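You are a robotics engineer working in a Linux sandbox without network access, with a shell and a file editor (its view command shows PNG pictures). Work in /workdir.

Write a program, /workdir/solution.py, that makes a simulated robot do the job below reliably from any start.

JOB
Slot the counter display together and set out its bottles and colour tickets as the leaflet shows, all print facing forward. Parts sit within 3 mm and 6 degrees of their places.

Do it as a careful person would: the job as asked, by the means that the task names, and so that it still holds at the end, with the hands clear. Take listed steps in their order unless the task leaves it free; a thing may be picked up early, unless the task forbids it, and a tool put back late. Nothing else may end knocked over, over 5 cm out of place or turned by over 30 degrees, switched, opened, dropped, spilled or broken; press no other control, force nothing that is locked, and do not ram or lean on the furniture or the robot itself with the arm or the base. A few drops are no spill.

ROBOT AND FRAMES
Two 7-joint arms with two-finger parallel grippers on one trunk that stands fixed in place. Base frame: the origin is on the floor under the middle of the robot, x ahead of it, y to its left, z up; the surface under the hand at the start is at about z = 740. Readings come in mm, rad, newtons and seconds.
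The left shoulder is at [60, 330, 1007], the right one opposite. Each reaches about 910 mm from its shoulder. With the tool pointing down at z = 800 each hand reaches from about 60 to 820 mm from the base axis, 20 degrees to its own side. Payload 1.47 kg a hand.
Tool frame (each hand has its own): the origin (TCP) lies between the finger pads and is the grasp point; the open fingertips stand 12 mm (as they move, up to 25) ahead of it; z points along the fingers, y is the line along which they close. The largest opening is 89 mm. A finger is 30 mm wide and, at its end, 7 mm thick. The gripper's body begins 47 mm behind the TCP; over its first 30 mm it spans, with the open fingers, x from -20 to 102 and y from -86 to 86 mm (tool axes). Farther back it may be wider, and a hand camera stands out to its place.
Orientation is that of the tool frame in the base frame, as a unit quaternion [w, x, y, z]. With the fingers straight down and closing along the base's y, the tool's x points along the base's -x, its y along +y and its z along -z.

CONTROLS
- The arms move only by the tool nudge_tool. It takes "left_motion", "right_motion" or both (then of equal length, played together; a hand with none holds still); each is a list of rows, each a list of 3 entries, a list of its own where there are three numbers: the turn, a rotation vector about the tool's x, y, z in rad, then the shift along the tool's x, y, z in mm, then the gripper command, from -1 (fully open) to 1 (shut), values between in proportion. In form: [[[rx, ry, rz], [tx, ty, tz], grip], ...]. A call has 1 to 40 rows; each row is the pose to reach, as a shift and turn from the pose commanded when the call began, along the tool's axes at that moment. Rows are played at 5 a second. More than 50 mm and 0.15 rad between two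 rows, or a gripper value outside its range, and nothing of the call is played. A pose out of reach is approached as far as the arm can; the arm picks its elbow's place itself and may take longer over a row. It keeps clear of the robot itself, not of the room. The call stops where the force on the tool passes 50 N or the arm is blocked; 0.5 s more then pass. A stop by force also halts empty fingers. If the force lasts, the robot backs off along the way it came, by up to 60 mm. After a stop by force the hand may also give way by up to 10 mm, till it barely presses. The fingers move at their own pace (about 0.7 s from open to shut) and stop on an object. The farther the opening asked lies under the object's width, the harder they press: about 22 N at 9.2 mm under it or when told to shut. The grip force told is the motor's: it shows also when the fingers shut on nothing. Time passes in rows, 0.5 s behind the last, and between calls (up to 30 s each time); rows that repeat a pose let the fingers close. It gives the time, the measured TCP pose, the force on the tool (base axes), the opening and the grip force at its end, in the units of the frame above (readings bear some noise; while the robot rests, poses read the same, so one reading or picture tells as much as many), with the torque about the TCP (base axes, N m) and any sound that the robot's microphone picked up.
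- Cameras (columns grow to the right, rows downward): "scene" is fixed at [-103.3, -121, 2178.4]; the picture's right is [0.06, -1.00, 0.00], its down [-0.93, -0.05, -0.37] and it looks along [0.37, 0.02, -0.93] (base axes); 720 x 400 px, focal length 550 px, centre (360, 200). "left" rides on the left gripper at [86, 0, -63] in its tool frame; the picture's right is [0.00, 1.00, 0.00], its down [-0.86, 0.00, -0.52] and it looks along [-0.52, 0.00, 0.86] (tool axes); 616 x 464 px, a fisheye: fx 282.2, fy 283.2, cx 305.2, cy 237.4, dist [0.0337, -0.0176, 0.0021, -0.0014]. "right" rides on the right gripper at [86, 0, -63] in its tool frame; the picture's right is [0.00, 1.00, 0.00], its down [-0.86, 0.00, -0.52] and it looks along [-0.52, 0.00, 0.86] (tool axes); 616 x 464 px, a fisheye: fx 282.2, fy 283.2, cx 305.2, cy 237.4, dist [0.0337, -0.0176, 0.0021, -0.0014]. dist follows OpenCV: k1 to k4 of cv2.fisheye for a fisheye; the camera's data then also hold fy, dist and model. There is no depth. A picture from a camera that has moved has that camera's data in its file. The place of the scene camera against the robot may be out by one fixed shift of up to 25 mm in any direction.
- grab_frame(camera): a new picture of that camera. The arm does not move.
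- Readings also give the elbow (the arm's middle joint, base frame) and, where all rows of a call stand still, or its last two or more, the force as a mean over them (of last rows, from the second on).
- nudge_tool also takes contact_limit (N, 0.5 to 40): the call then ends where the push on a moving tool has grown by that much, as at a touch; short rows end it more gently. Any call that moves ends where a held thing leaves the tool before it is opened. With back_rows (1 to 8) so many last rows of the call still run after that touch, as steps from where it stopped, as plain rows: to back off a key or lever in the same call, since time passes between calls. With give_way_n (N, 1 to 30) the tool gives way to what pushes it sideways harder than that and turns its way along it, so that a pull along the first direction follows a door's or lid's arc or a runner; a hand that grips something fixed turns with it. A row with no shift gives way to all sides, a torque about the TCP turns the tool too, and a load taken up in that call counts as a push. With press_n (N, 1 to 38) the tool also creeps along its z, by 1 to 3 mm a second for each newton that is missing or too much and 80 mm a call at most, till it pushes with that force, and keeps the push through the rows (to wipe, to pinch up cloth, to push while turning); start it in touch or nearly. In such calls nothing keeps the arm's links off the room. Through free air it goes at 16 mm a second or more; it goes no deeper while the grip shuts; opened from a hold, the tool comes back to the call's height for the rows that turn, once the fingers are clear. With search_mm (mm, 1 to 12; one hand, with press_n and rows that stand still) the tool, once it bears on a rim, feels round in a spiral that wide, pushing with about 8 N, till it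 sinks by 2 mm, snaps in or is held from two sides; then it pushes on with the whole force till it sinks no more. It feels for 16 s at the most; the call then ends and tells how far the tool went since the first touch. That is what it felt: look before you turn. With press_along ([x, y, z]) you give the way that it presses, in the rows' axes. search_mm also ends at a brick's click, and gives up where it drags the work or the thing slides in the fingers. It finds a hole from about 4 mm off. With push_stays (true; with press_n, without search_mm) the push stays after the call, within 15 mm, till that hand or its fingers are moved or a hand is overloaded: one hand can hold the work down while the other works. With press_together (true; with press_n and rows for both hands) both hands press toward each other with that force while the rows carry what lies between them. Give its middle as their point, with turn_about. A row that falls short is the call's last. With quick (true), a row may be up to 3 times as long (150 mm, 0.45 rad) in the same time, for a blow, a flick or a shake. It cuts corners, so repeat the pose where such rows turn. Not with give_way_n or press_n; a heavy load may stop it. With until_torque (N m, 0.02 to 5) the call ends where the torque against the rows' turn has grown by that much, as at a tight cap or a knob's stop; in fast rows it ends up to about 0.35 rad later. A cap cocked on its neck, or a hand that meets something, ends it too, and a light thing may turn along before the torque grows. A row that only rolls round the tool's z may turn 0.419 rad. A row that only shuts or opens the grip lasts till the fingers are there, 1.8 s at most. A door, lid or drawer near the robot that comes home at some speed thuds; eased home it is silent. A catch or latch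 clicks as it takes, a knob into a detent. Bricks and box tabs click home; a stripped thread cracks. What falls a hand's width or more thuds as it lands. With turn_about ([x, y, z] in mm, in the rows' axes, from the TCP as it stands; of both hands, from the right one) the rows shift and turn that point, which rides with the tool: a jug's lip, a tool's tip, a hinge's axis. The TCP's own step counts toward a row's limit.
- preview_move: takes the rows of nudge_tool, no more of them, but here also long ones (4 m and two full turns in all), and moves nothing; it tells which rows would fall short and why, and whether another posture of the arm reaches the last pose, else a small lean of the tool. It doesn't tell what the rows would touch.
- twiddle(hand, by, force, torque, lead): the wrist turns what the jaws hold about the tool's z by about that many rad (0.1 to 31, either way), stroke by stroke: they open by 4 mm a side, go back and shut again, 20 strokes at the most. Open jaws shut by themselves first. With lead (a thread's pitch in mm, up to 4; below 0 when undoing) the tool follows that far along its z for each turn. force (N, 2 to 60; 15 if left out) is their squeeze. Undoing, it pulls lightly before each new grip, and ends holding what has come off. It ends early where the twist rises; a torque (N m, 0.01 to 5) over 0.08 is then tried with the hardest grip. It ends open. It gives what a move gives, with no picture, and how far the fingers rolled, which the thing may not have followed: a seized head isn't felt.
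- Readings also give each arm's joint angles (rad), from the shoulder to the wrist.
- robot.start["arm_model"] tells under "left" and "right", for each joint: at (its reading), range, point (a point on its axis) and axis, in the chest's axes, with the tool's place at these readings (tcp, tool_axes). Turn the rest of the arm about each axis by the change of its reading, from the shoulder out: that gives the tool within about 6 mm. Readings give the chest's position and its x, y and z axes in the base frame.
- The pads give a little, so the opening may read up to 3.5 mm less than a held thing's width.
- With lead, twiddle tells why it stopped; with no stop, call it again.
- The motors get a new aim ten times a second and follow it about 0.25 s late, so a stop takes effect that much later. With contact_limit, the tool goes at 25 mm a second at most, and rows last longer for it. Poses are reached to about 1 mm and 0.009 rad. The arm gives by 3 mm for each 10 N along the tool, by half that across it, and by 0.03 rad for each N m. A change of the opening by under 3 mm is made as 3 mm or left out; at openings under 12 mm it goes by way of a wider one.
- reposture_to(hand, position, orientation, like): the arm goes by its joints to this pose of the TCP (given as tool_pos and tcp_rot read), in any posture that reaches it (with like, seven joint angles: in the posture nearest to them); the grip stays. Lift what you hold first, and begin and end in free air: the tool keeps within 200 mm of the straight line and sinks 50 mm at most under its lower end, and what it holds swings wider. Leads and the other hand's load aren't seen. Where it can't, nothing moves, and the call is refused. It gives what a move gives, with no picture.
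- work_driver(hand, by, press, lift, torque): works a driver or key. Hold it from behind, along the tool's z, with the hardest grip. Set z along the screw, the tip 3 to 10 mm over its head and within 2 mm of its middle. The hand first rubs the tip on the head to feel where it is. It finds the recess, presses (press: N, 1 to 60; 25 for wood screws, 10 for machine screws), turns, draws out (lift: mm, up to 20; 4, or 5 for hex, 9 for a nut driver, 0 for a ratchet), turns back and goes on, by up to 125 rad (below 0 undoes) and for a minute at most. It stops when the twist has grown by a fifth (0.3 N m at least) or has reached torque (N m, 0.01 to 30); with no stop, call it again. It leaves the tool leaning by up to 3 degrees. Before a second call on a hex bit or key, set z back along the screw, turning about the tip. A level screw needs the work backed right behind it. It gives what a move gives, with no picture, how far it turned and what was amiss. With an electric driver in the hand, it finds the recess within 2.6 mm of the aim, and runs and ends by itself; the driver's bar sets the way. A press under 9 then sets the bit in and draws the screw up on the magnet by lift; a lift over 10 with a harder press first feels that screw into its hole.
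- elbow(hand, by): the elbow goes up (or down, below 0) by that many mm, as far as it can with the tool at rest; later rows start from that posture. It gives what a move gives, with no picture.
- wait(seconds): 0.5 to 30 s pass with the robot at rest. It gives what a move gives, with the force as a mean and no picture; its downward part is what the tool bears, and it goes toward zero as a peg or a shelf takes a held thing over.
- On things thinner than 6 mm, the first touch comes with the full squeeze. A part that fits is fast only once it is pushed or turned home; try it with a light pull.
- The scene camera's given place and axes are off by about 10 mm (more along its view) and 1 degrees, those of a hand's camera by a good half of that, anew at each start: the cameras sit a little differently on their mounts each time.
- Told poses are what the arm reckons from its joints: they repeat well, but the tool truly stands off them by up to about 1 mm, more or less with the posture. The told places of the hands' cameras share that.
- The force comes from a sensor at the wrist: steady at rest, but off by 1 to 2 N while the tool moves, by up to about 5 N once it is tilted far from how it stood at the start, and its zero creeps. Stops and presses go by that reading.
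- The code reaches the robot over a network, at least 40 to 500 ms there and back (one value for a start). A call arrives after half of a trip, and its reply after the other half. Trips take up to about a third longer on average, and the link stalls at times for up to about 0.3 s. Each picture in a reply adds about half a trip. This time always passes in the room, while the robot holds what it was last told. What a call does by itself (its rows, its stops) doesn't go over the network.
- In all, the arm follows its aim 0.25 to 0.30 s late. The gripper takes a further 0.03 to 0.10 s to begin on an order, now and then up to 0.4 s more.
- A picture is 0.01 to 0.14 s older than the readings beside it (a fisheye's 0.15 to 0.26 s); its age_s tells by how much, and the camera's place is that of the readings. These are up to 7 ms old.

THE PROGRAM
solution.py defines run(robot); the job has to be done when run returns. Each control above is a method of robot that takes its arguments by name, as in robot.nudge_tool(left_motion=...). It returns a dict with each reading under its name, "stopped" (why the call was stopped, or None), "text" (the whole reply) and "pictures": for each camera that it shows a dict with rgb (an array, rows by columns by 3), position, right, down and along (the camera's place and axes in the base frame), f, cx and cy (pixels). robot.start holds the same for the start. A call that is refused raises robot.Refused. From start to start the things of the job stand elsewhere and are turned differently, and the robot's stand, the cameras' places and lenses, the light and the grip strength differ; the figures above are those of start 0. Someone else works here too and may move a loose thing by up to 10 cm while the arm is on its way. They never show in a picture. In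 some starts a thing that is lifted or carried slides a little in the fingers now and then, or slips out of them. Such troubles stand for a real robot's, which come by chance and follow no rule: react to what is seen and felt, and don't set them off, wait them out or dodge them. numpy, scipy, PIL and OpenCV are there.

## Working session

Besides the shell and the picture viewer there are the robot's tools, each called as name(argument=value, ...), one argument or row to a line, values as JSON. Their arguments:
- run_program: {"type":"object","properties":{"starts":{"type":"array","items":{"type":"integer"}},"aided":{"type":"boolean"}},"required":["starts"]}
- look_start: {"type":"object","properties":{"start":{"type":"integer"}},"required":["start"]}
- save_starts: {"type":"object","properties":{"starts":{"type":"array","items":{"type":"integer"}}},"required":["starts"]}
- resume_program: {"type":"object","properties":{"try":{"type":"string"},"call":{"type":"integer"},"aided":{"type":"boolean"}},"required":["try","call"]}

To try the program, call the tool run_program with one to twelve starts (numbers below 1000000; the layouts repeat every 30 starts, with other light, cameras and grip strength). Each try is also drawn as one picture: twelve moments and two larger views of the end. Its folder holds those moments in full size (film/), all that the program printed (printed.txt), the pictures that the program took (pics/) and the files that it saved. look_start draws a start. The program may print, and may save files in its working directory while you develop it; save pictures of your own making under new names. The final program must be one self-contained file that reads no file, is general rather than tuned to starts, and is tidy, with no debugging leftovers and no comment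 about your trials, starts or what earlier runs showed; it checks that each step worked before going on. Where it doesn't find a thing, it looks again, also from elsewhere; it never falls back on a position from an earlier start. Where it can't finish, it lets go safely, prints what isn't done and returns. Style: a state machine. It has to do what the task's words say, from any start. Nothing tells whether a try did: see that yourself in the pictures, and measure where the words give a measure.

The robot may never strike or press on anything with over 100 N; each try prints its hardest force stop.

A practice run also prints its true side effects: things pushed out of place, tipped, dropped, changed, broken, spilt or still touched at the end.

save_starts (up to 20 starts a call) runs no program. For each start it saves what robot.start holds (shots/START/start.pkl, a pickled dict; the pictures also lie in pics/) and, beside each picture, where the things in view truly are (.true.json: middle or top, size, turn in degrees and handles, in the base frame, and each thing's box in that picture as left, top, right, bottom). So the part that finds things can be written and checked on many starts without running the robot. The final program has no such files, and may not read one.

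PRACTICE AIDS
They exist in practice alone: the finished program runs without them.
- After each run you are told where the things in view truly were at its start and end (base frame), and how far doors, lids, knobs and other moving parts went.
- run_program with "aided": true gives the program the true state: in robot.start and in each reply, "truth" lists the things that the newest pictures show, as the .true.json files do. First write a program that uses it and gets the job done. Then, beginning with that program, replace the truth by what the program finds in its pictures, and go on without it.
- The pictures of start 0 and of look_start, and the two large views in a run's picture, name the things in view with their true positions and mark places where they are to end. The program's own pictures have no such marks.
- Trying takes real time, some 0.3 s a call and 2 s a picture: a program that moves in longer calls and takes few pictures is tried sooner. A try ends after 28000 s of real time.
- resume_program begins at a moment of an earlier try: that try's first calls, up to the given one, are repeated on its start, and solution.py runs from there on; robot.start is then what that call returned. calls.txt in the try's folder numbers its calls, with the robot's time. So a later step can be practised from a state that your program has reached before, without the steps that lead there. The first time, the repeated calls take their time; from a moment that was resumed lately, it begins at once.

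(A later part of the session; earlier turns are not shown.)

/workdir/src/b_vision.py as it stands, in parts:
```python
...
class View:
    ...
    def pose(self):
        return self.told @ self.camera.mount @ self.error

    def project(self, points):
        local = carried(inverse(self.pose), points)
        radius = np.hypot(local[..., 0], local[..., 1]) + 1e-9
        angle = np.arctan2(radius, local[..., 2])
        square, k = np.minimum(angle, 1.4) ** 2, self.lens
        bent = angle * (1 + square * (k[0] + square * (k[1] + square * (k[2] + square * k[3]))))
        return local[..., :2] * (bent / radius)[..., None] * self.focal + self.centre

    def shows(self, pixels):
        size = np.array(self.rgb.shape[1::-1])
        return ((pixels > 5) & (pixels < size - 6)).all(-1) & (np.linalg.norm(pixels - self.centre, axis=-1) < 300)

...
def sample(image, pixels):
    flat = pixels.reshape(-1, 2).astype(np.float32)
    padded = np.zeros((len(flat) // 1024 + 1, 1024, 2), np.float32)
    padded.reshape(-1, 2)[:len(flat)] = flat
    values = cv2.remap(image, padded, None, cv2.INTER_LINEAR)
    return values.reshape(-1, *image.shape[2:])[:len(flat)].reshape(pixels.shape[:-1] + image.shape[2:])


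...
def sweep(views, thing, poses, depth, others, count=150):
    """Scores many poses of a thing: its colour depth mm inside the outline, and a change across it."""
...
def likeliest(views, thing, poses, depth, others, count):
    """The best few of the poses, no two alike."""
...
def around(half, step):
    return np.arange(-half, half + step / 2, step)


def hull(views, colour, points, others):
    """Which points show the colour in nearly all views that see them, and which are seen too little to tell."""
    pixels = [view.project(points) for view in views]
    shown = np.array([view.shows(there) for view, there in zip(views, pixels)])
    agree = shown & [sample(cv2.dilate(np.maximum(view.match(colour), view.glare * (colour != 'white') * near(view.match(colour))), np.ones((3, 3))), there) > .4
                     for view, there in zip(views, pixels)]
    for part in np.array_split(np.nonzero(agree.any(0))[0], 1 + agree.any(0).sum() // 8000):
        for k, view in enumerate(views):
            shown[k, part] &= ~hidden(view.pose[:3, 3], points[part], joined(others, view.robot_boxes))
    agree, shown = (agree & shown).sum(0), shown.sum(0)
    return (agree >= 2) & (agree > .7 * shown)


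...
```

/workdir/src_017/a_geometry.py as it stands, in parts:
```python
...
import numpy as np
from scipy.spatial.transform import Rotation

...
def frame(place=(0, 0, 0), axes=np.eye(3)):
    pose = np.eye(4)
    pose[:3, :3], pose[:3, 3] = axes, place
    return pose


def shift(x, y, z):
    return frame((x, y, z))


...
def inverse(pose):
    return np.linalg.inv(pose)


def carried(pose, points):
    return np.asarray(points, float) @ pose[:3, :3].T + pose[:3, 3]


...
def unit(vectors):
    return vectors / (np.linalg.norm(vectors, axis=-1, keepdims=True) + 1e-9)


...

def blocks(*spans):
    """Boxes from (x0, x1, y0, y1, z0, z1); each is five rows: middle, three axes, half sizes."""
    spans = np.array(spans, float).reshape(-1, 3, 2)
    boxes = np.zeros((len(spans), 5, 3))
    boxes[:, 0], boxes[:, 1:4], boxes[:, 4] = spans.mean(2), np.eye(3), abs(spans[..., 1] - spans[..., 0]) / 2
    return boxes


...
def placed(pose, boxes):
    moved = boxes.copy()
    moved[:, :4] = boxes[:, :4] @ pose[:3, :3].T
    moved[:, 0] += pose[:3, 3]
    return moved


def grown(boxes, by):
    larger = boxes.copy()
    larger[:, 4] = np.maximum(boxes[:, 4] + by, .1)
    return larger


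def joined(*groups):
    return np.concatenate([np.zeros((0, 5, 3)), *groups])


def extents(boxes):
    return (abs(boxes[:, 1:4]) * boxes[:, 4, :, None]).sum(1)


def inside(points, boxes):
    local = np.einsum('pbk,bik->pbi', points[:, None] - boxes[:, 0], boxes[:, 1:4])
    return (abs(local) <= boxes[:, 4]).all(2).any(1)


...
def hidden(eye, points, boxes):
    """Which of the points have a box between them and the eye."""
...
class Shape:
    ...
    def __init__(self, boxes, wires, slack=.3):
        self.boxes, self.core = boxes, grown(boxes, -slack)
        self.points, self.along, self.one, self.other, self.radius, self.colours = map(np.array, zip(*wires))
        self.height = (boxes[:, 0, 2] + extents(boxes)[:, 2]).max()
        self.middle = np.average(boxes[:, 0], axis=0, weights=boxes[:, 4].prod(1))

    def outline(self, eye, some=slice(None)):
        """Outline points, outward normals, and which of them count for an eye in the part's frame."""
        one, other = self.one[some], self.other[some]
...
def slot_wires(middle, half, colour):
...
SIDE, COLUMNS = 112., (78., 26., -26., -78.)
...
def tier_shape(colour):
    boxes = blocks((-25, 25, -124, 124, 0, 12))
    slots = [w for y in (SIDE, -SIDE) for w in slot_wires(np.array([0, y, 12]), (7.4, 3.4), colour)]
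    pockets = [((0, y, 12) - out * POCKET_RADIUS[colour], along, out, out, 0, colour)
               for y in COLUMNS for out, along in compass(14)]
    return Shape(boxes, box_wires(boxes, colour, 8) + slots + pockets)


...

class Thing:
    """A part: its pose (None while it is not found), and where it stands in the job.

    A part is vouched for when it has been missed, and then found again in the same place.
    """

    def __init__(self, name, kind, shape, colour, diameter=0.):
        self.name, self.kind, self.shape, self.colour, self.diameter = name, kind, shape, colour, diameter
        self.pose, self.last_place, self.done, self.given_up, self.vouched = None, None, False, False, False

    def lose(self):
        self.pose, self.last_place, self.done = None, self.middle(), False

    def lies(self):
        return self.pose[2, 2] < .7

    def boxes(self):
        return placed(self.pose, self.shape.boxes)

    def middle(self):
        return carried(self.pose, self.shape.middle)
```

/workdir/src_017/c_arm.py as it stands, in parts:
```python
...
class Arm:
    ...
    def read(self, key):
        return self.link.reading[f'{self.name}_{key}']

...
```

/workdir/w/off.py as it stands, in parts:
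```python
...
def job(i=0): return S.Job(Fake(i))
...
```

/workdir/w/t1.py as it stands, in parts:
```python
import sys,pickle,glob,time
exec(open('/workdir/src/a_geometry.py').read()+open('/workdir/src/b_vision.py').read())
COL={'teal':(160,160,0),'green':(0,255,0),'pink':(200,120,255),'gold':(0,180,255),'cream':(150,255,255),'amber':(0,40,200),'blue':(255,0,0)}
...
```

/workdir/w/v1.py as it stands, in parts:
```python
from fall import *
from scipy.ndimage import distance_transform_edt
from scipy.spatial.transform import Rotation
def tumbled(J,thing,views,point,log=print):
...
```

View /workdir/w/b.png

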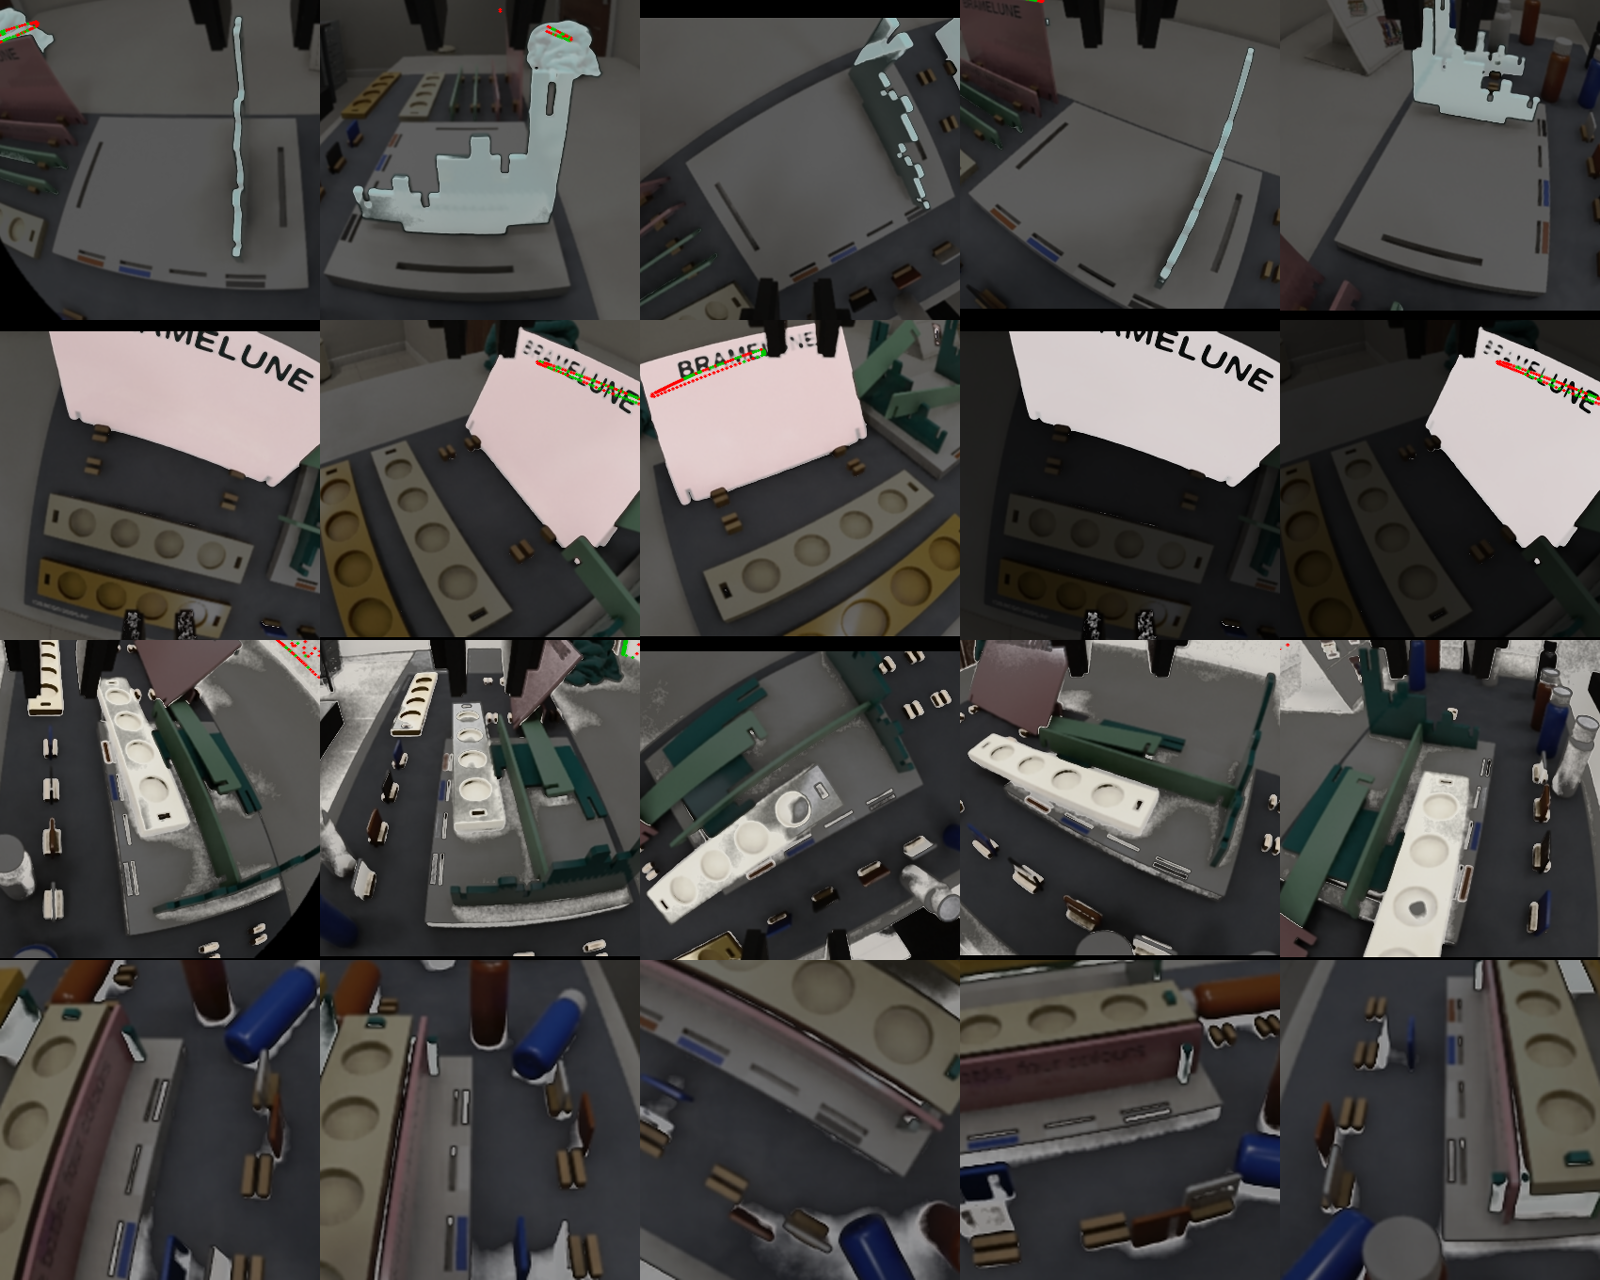

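View /workdir/w/a.png

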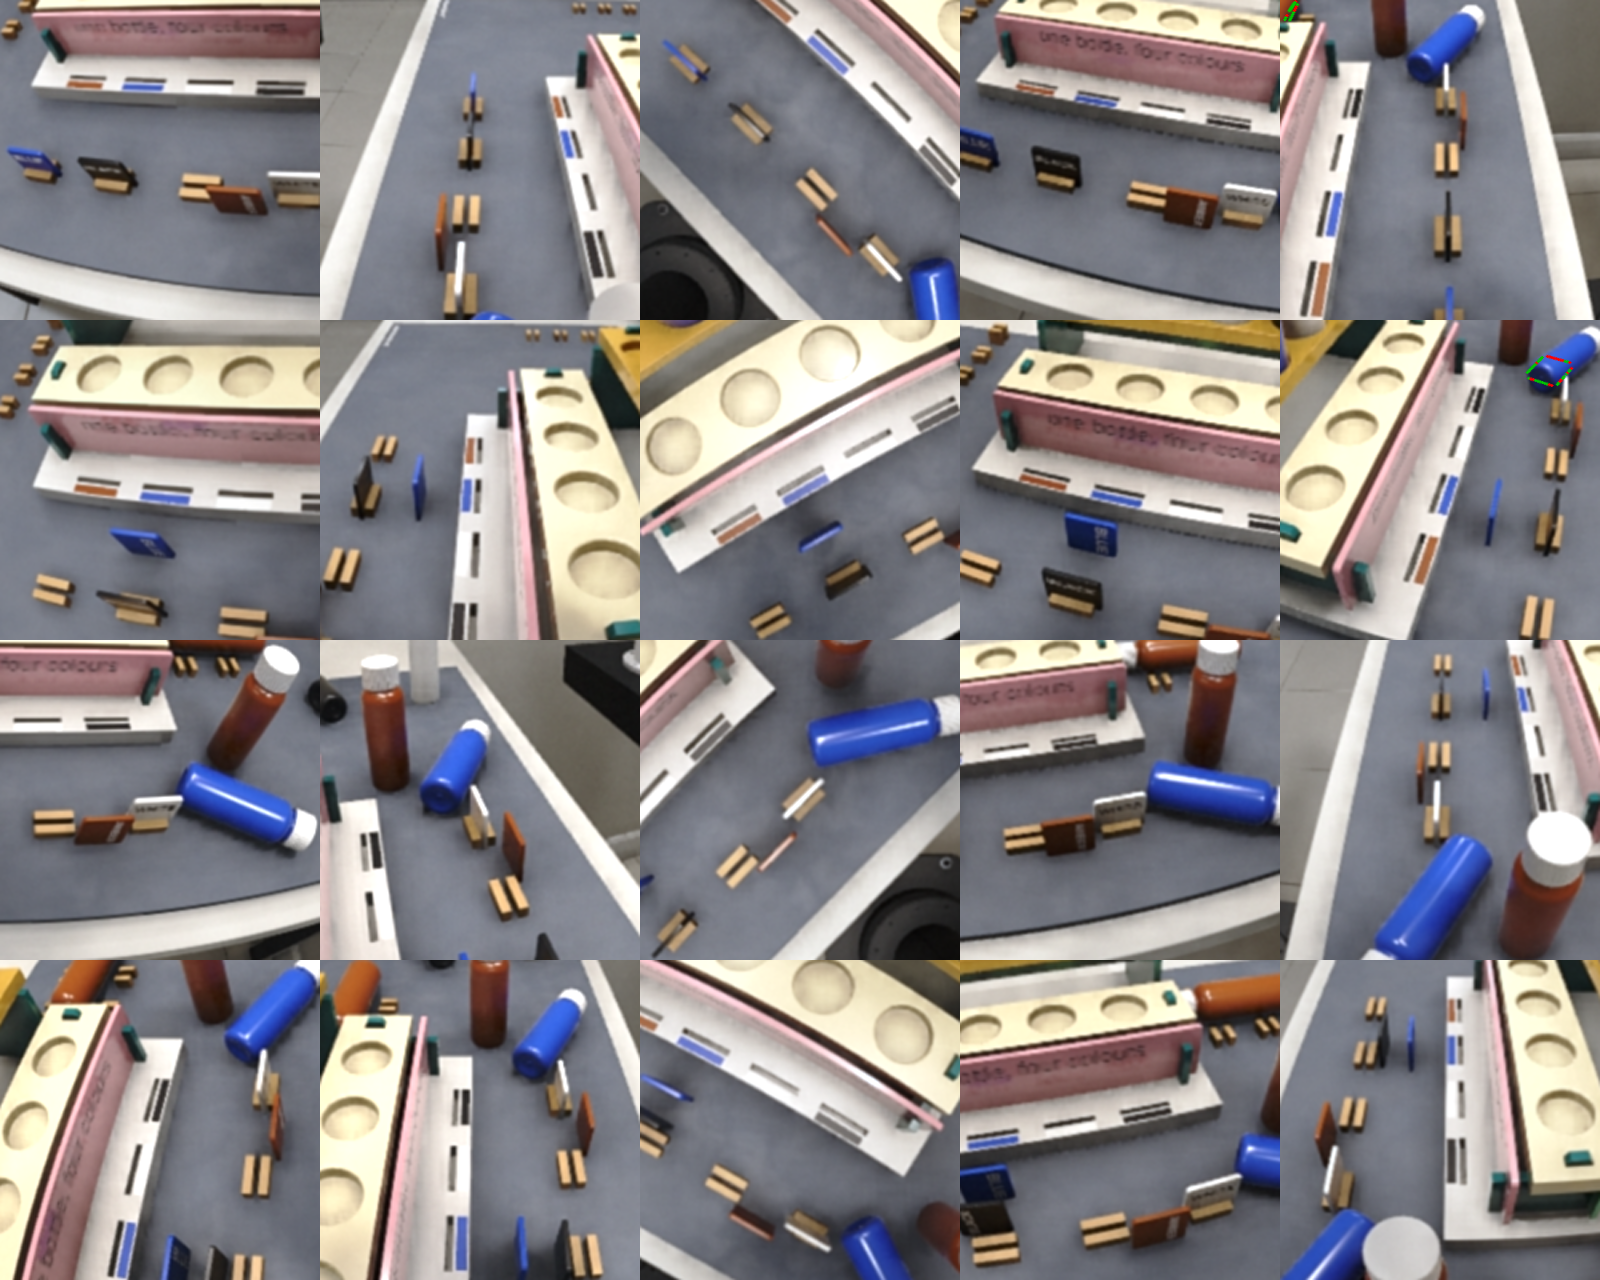

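```bash
cd /workdir; cp -r src src_018; python - <<'E'
p='src/a_geometry.py'; s=open(p).read()
s=s.replace('''        self.middle = np.average(boxes[:, 0], axis=0, weights=boxes[:, 4].prod(1))
''','''        self.middle = np.average(boxes[:, 0], axis=0, weights=boxes[:, 4].prod(1))
        self.weight = 8e-5 * boxes[:, 4].prod(1).sum()
        self.half = (abs(boxes[:, 0] - (0, 0, self.height / 2)) + extents(boxes)).max(0)
''')
s=s.replace("slots = [w for y in (SIDE, -SIDE) for w in slot_wires(np.array([0, y, 12]), (7.4, 3.4), colour)]",
            "slots = [w for y in (SIDE, -SIDE) for z in (0, 12) for w in slot_wires(np.array([0, y, z]), (7.4, 3.4), colour)]")
a=s.index("class Thing:")
s=s[:a]+'''class Thing:
    """A part: its pose (None while it is not found), and where it stands in the job.

    A part is vouched for when it has been missed, and then found again in the same place.
    It is astray from when it has fallen until it has been set down again.
    """

    def __init__(self, name, kind, shape, colour, diameter=0.):
        self.name, self.kind, self.shape, self.colour, self.diameter = name, kind, shape, colour, diameter
        self.pose, self.last_pose = None, None
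        self.done, self.given_up, self.vouched, self.astray = False, False, False, False

    def lose(self):
        self.pose, self.last_pose, self.done = None, self.pose, False

    def last_place(self):
        return carried(self.last_pose, self.shape.middle)

    def lies(self):
        return self.pose[2, 2] < .7

    def boxes(self):
        return placed(self.pose, self.shape.boxes)

    def middle(self):
        return carried(self.pose, self.shape.middle)

    def turned(self, *turns):
        """Its pose after each of the turns about its own centre."""
        centre = shift(0, 0, self.shape.height / 2)
        return [self.pose @ centre @ rotation @ inverse(centre) for rotation in turns]
'''
open(p,'w').write(s)

p='src/b_vision.py'; s=open(p).read()
a=s.index("\n\ndef hull(")
s=s[:a]+'''

# ---------------------------------------------------------------- fallen parts

def hull(views, colour, points, screens):
    """Which points show the colour, or glare next to it, in nearly all the views that see them."""
    shown, agree = np.zeros((2, len(views), len(points)), bool)
    for k, view in enumerate(views):
        pixels, match = view.project(points), view.match(colour)
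        match = np.maximum(match, view.glare * (cv2.dilate(match, np.ones((25, 25))) > .6))
        shown[k], agree[k] = view.shows(pixels), sample(cv2.dilate(match, np.ones((3, 3))), pixels) > .4
    likely = np.nonzero((agree & shown).sum(0) >= 2)[0]
    for some, (k, view) in itertools.product(np.array_split(likely, 1 + len(likely) // 8000), enumerate(views)):
        shown[k, some] &= ~hidden(view.pose[:3, 3], points[some], joined(screens, view.robot_boxes))
    return (agree & shown).sum(0) >= np.maximum(2, .7 * shown.sum(0))


def bred(poses, scores, count, shape, size, chance):
    """The best few poses, no two alike, each with a dozen more that lie about size from it."""
    poses = poses[np.argsort(-scores)[:40 * count]]
    features = np.hstack([poses[:, :3, :3] @ shape.middle + poses[:, :3, 3], poses[:, :3, 1:3].reshape(-1, 6) * shape.half.max() / 1.5])
    poses = poses[np.sort(np.unique(np.round(features / (3 * size)), axis=0, return_index=True)[1])[:count]]
    parents = np.repeat(poses, 12, 0)
    steps = chance.normal(0, size, (len(parents), 6)) * chance.choice((.3, 1, 1, 2.5), (len(parents), 1))
    levers = np.maximum(np.roll(shape.half, 1), np.roll(shape.half, 2))
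    offspring = parents.copy()
    offspring[:, :3, :3] = parents[:, :3, :3] @ Rotation.from_rotvec(1.5 * steps[:, 3:] / levers).as_matrix()
    offspring[:, :3, 3] += (parents - offspring)[:, :3, :3] @ shape.middle + steps[:, :3]
    return np.concatenate([poses, offspring])


def homed(views, thing, poses, others, count):
    """The best few poses near the given ones, by a random search that narrows down."""
    chance = np.random.default_rng(0)
    for depth, kept in ((5, 300), (4, 200), (3, 120), (2.5, 80), (2, 60)):
        scores = np.concatenate([sweep(views, thing, poses[k:k + 3000], depth, others, 60) for k in range(0, len(poses), 3000)])
        poses = bred(poses, scores, min(kept, 20 + len(poses) // 20), thing.shape, depth / 2, chance)
    return likeliest(views, thing, poses, 2, others, count)


def tumbled(views, thing, floor, span, screens, barred):
    """Poses of any attitude, within span of a point of the floor, in which the thing would fill what shows its colour."""
    chance, shape, step, count = np.random.default_rng(0), thing.shape, 4., 200000
    size = np.array([2 * (span + shape.half.max()), 2 * (span + shape.half.max()), 260]) // step
    corner, cells = floor - size * step * (.5, .5, 0), np.indices(size.astype(int)).reshape(3, -1).T
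    filled = hull(views, thing.colour, corner + step * cells, screens)
    filled[filled] = ~inside(corner + step * cells[filled], barred)
    middles = (corner + step * cells)[filled]
    middles = middles[np.linalg.norm((middles - floor)[:, :2], axis=1) < span]
    if len(middles) < 10:
        return np.zeros((0, 4, 4))
    distances = np.minimum(step * distance_transform_edt(~filled.reshape(size.astype(int))), 25)
    body = chance.permutation(shape.points[shape.colours == thing.colour])[:40]

    def filling(poses):
        points = body @ poses[:, :3, :3].transpose(0, 2, 1) + poses[:, None, :3, 3] - corner
        index = np.clip(np.round(points / step), 0, size - 1).astype(int)
        return np.minimum(points[..., 2].min(1), 0) - distances[index[..., 0], index[..., 1], index[..., 2]].mean(1)

    odds = (abs(SIDES[:, 2, :3]) @ shape.half) ** -.7
    odds[SIDES[:, 2, 2] > .5] = odds.max()
    tilts = Rotation.from_rotvec(chance.normal(0, 1, (count, 3)) * chance.choice((.01, .15, .5), (count, 1)))
    poses = SIDES[chance.choice(len(SIDES), count, p=odds / odds.sum())]
    poses[:, :3, :3] = (tilts * Rotation.from_rotvec(chance.uniform(0, 7, (count, 1)) * (0, 0, 1))).as_matrix() @ poses[:, :3, :3]
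    poses[:, :3, 3] = chance.choice(middles, count, p=nearness / nearness.sum()) if 0 else chance.choice(middles, count)
    poses[:, :3, 3] += chance.uniform(-2, 2, (count, 3)) - poses[:, :3, :3] @ shape.middle
    for size_of_step, kept in ((6, 3000), (4, 3000), (3, 3000), (2, 3000), (1.5, 600)):
        scores = np.concatenate([filling(poses[k:k + 20000]) for k in range(0, len(poses), 20000)])
        poses = bred(poses, scores, kept, shape, size_of_step, chance)
    return poses


def lettering(views, pose, others):
    """How plainly the views show a word where a ticket with this pose has it, and whether they see that face."""
    across, heights = np.meshgrid(around(12, 1), (20.5, 22, 23.5, 7, 10, 13))
    points, plain = carried(pose, np.stack([0 * across - 1.6, across, heights], -1)), []
    for view in views:
        eye = view.pose[:3, 3]
        free = view.shows(view.project(points)) & ~hidden(eye, points.reshape(-1, 3), joined(others, grown(view.robot_boxes, 1.5))).reshape(6, -1)
        if unit(pose[:3, 3] - eye) @ pose[:3, 0] > .4 and free[:3].mean() > .5 and free[3:].mean() > .25:
            grey = sample(view.rgb.mean(2), view.project(points))
            marks = abs(grey - np.median(grey[3:][free[3:]])) / (.2 + np.median(grey[free]))
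            plain.append(marks[:3][free[:3]].mean() - 2 * marks[3:][free[3:]].mean())
    return (np.mean(plain) if plain else 0), bool(plain)
'''
s=s.replace("chance.choice(middles, count, p=nearness / nearness.sum()) if 0 else chance.choice(middles, count)","chance.choice(middles, count)")
open(p,'w').write(s)
p='src/a_geometry.py'; s=open(p).read()
s=s.replace("from scipy.spatial.transform import Rotation","from scipy.ndimage import distance_transform_edt\nfrom scipy.spatial.transform import Rotation")
s=s.replace('''def blocks(*spans):''','''SIDES = np.array([frame(axes=axes) for axes in Rotation.create_group('O').as_matrix().round()])


def blocks(*spans):''')
open(p,'w').write(s)
E
sed -n 70,140p w/sim.py; cat w/all.sh
```

```text
        k=s.k[hand]; w,x,y,z=orientation; k.cmd=S.frame(position,R.from_quat([x,y,z,w]).as_matrix()); q0=k.q; k.q=np.array(like); k.step(k.cmd,60); q1=k.q; s.clock+=2
        if abs(q1-like).max()>.05: print('   like off',np.round(like,2),q1.round(2))
        if True:
            s.elbows=getattr(s,'elbows',0)+1; k.q=(q0+q1)/2; d=S.apart(k.fk(k.q)[0],k.cmd); s.wander=max(getattr(s,"wander",(0,0)),(round(d[0]),round(d[1]))) if s.J.room is not None else (0,0); s.check(hand); k.q=q1
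        return s.reply()
def true_poses(J,i):
    T=truth(i); rng=np.random.default_rng(i); by=lambda n:[t for t in T if t['name']==n]
    P=sorted(by('stepped side panel'),key=lambda t:-t['centre'][1]); base=S.shift(P[0]['centre'][0]-20,P[0]['centre'][1]+170,766); out={}
    def put(name,t,yaw=0,h=None):
        th=[x for x in J.things if x.name==name][0]; A=S.turn('z',yaw)
        if t['tilt']>45: A=S.turn('z',-90+(t['yaw']+90)%180-90)@S.turn('y',90)
        elif 'header' in name: A=S.turn('y',-t['tilt'])
        out[name]=S.shift(*t['centre'])@A@S.shift(0,0,-th.shape.height/2)
    put('left side panel',P[0]); put('right side panel',P[1])
    for n,t in zip(('middle rail','rear rail'),sorted(by('cross rail'),key=lambda t:t['centre'][0])): put(n,t)
    put('front sign',by('low front sign')[0]); put('header sign',by('tall header sign')[0])
    for c in('cream','gold'): t=by(c+' display tier')[0]; put(c+' tier',t,(t['yaw']+180)%180-90)
    for z in('tall','small'):
        for c,t in zip(rng.permutation(S.ORDER),by(z+' dummy bottle')):
            if t['tilt']>45: t=dict(t,yaw=t['yaw']+90)
            put(f'{z} {c} bottle',t)
    for c,h in zip(rng.permutation(S.ORDER),S.TICKET_HOLDERS): out[c+' ticket']=base@h
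    return base,out
class SJ(S.Job):
    def snap(s,*arms): s.link.robot.clock+=1; return [None]*len(arms)
    def find_base(s):
        focus=np.array([580,50,766.]); assert s.look(s.left,focus,s.left.bearing(focus),62,420)
        s.room=s.base.pose=s.truth[0]; return s.survey
    def recheck(s,*a): pass
    def read_marks(s,*a): pass
    def locate(s,thing,views,enough,fallen): thing.pose=s.truth[1][thing.name]
    def confirm(s,thing,views): return .9
    def measure_held(s,views):
        if len(views)<2 and s.link.robot.state=='align': S.DEV.note('NOVIEW',s.place.thing.name,len(views))
        return .9
    def best_fit(s,*a,**k): return .9
    def look(s,arm,focus,*a,**k):
        v=S.Job.look(s,arm,focus,*a,**k)
        if not v and s.link.robot.state!='align': S.DEV.note('nolook',arm.name,s.link.robot.state,s.place.thing.name if s.place else '',focus.round(),np.round(a))
        return v
    def review(s): return s.stop
S.fit=lambda views,doubts,*a,**k:{t:(90,100) for t in doubts}
S.likeliest=lambda *a:[]
def run(i,verbose=False):
    rob=Sim(i); J=SJ(rob); rob.J=J; J.truth=true_poses(J,i); D=S.DEV; log=[]
    for n in('call','views','fitted','lowered','calibrated','found','finish','dump'): setattr(D,n,lambda *a,**k:None)
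    def state(job,st): rob.state=st.__name__
    def note(*a):
        if a[0]=='plan' and rob.state=='choose': return
        if verbose or a[0] in('TROUBLE','nolook','NOVIEW','NOTE back off') or (a[0]=='plan' and (a[2]>0 or a[3]>(16 if 'gold' in a[1] or 'ticket' in a[1] else 9))):
            l=' '.join(str(x) for x in a).replace('np.float64','')
            if a[0]=='TROUBLE': l+=f' [{rob.state}: {J.place.thing.name if J.place else ""}]'
            if l not in log or verbose: log.append(l); print('  ',l,flush=True)
    D.state=state; D.note=note; S.print=lambda *a:None; t=time.time()
    J.run(J.raise_arms)
    print(f'L{i}',J.truth[0][:2,3],'undone',[t.name for t in J.things if not t.done][:3],'troubles',J.troubles,'clock',round(rob.clock),'cpu',round(time.time()-t),'sw',round(rob.maxsw),getattr(rob,'elbows',0),getattr(rob,'wander',0),{k:v for k,v in rob.worst.items() if v[0]<12},flush=True)
    return J
if __name__=='__main__':
    for i in sys.argv[1:]:
        if i!='v': run(int(i),'v' in sys.argv)
cd /workdir/w; export OMP_NUM_THREADS=1 OPENBLAS_NUM_THREADS=1
L="${@:-$(seq 0 29)}"
echo $L | tr ' ' '\n' | xargs -P2 -I{} sh -c 'timeout 500 python sim.py {} > /tmp/sim_{}.txt 2>&1'
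for i in $L; do cat /tmp/sim_$i.txt | cut -c1-330; done
```

```bash
cd /workdir; ls; wc -l src/*.py
```

```text
pics
runs
shots
solution.py
src
src_016
src_017
src_018
start0
w
   324 src/a_geometry.py
   339 src/b_vision.py
     8 src/build.py
   335 src/c_arm.py
   172 src/d_plan.py
    89 src/dev.py
   687 src/e_job.py
    18 src/resume.py
  1972 total
```

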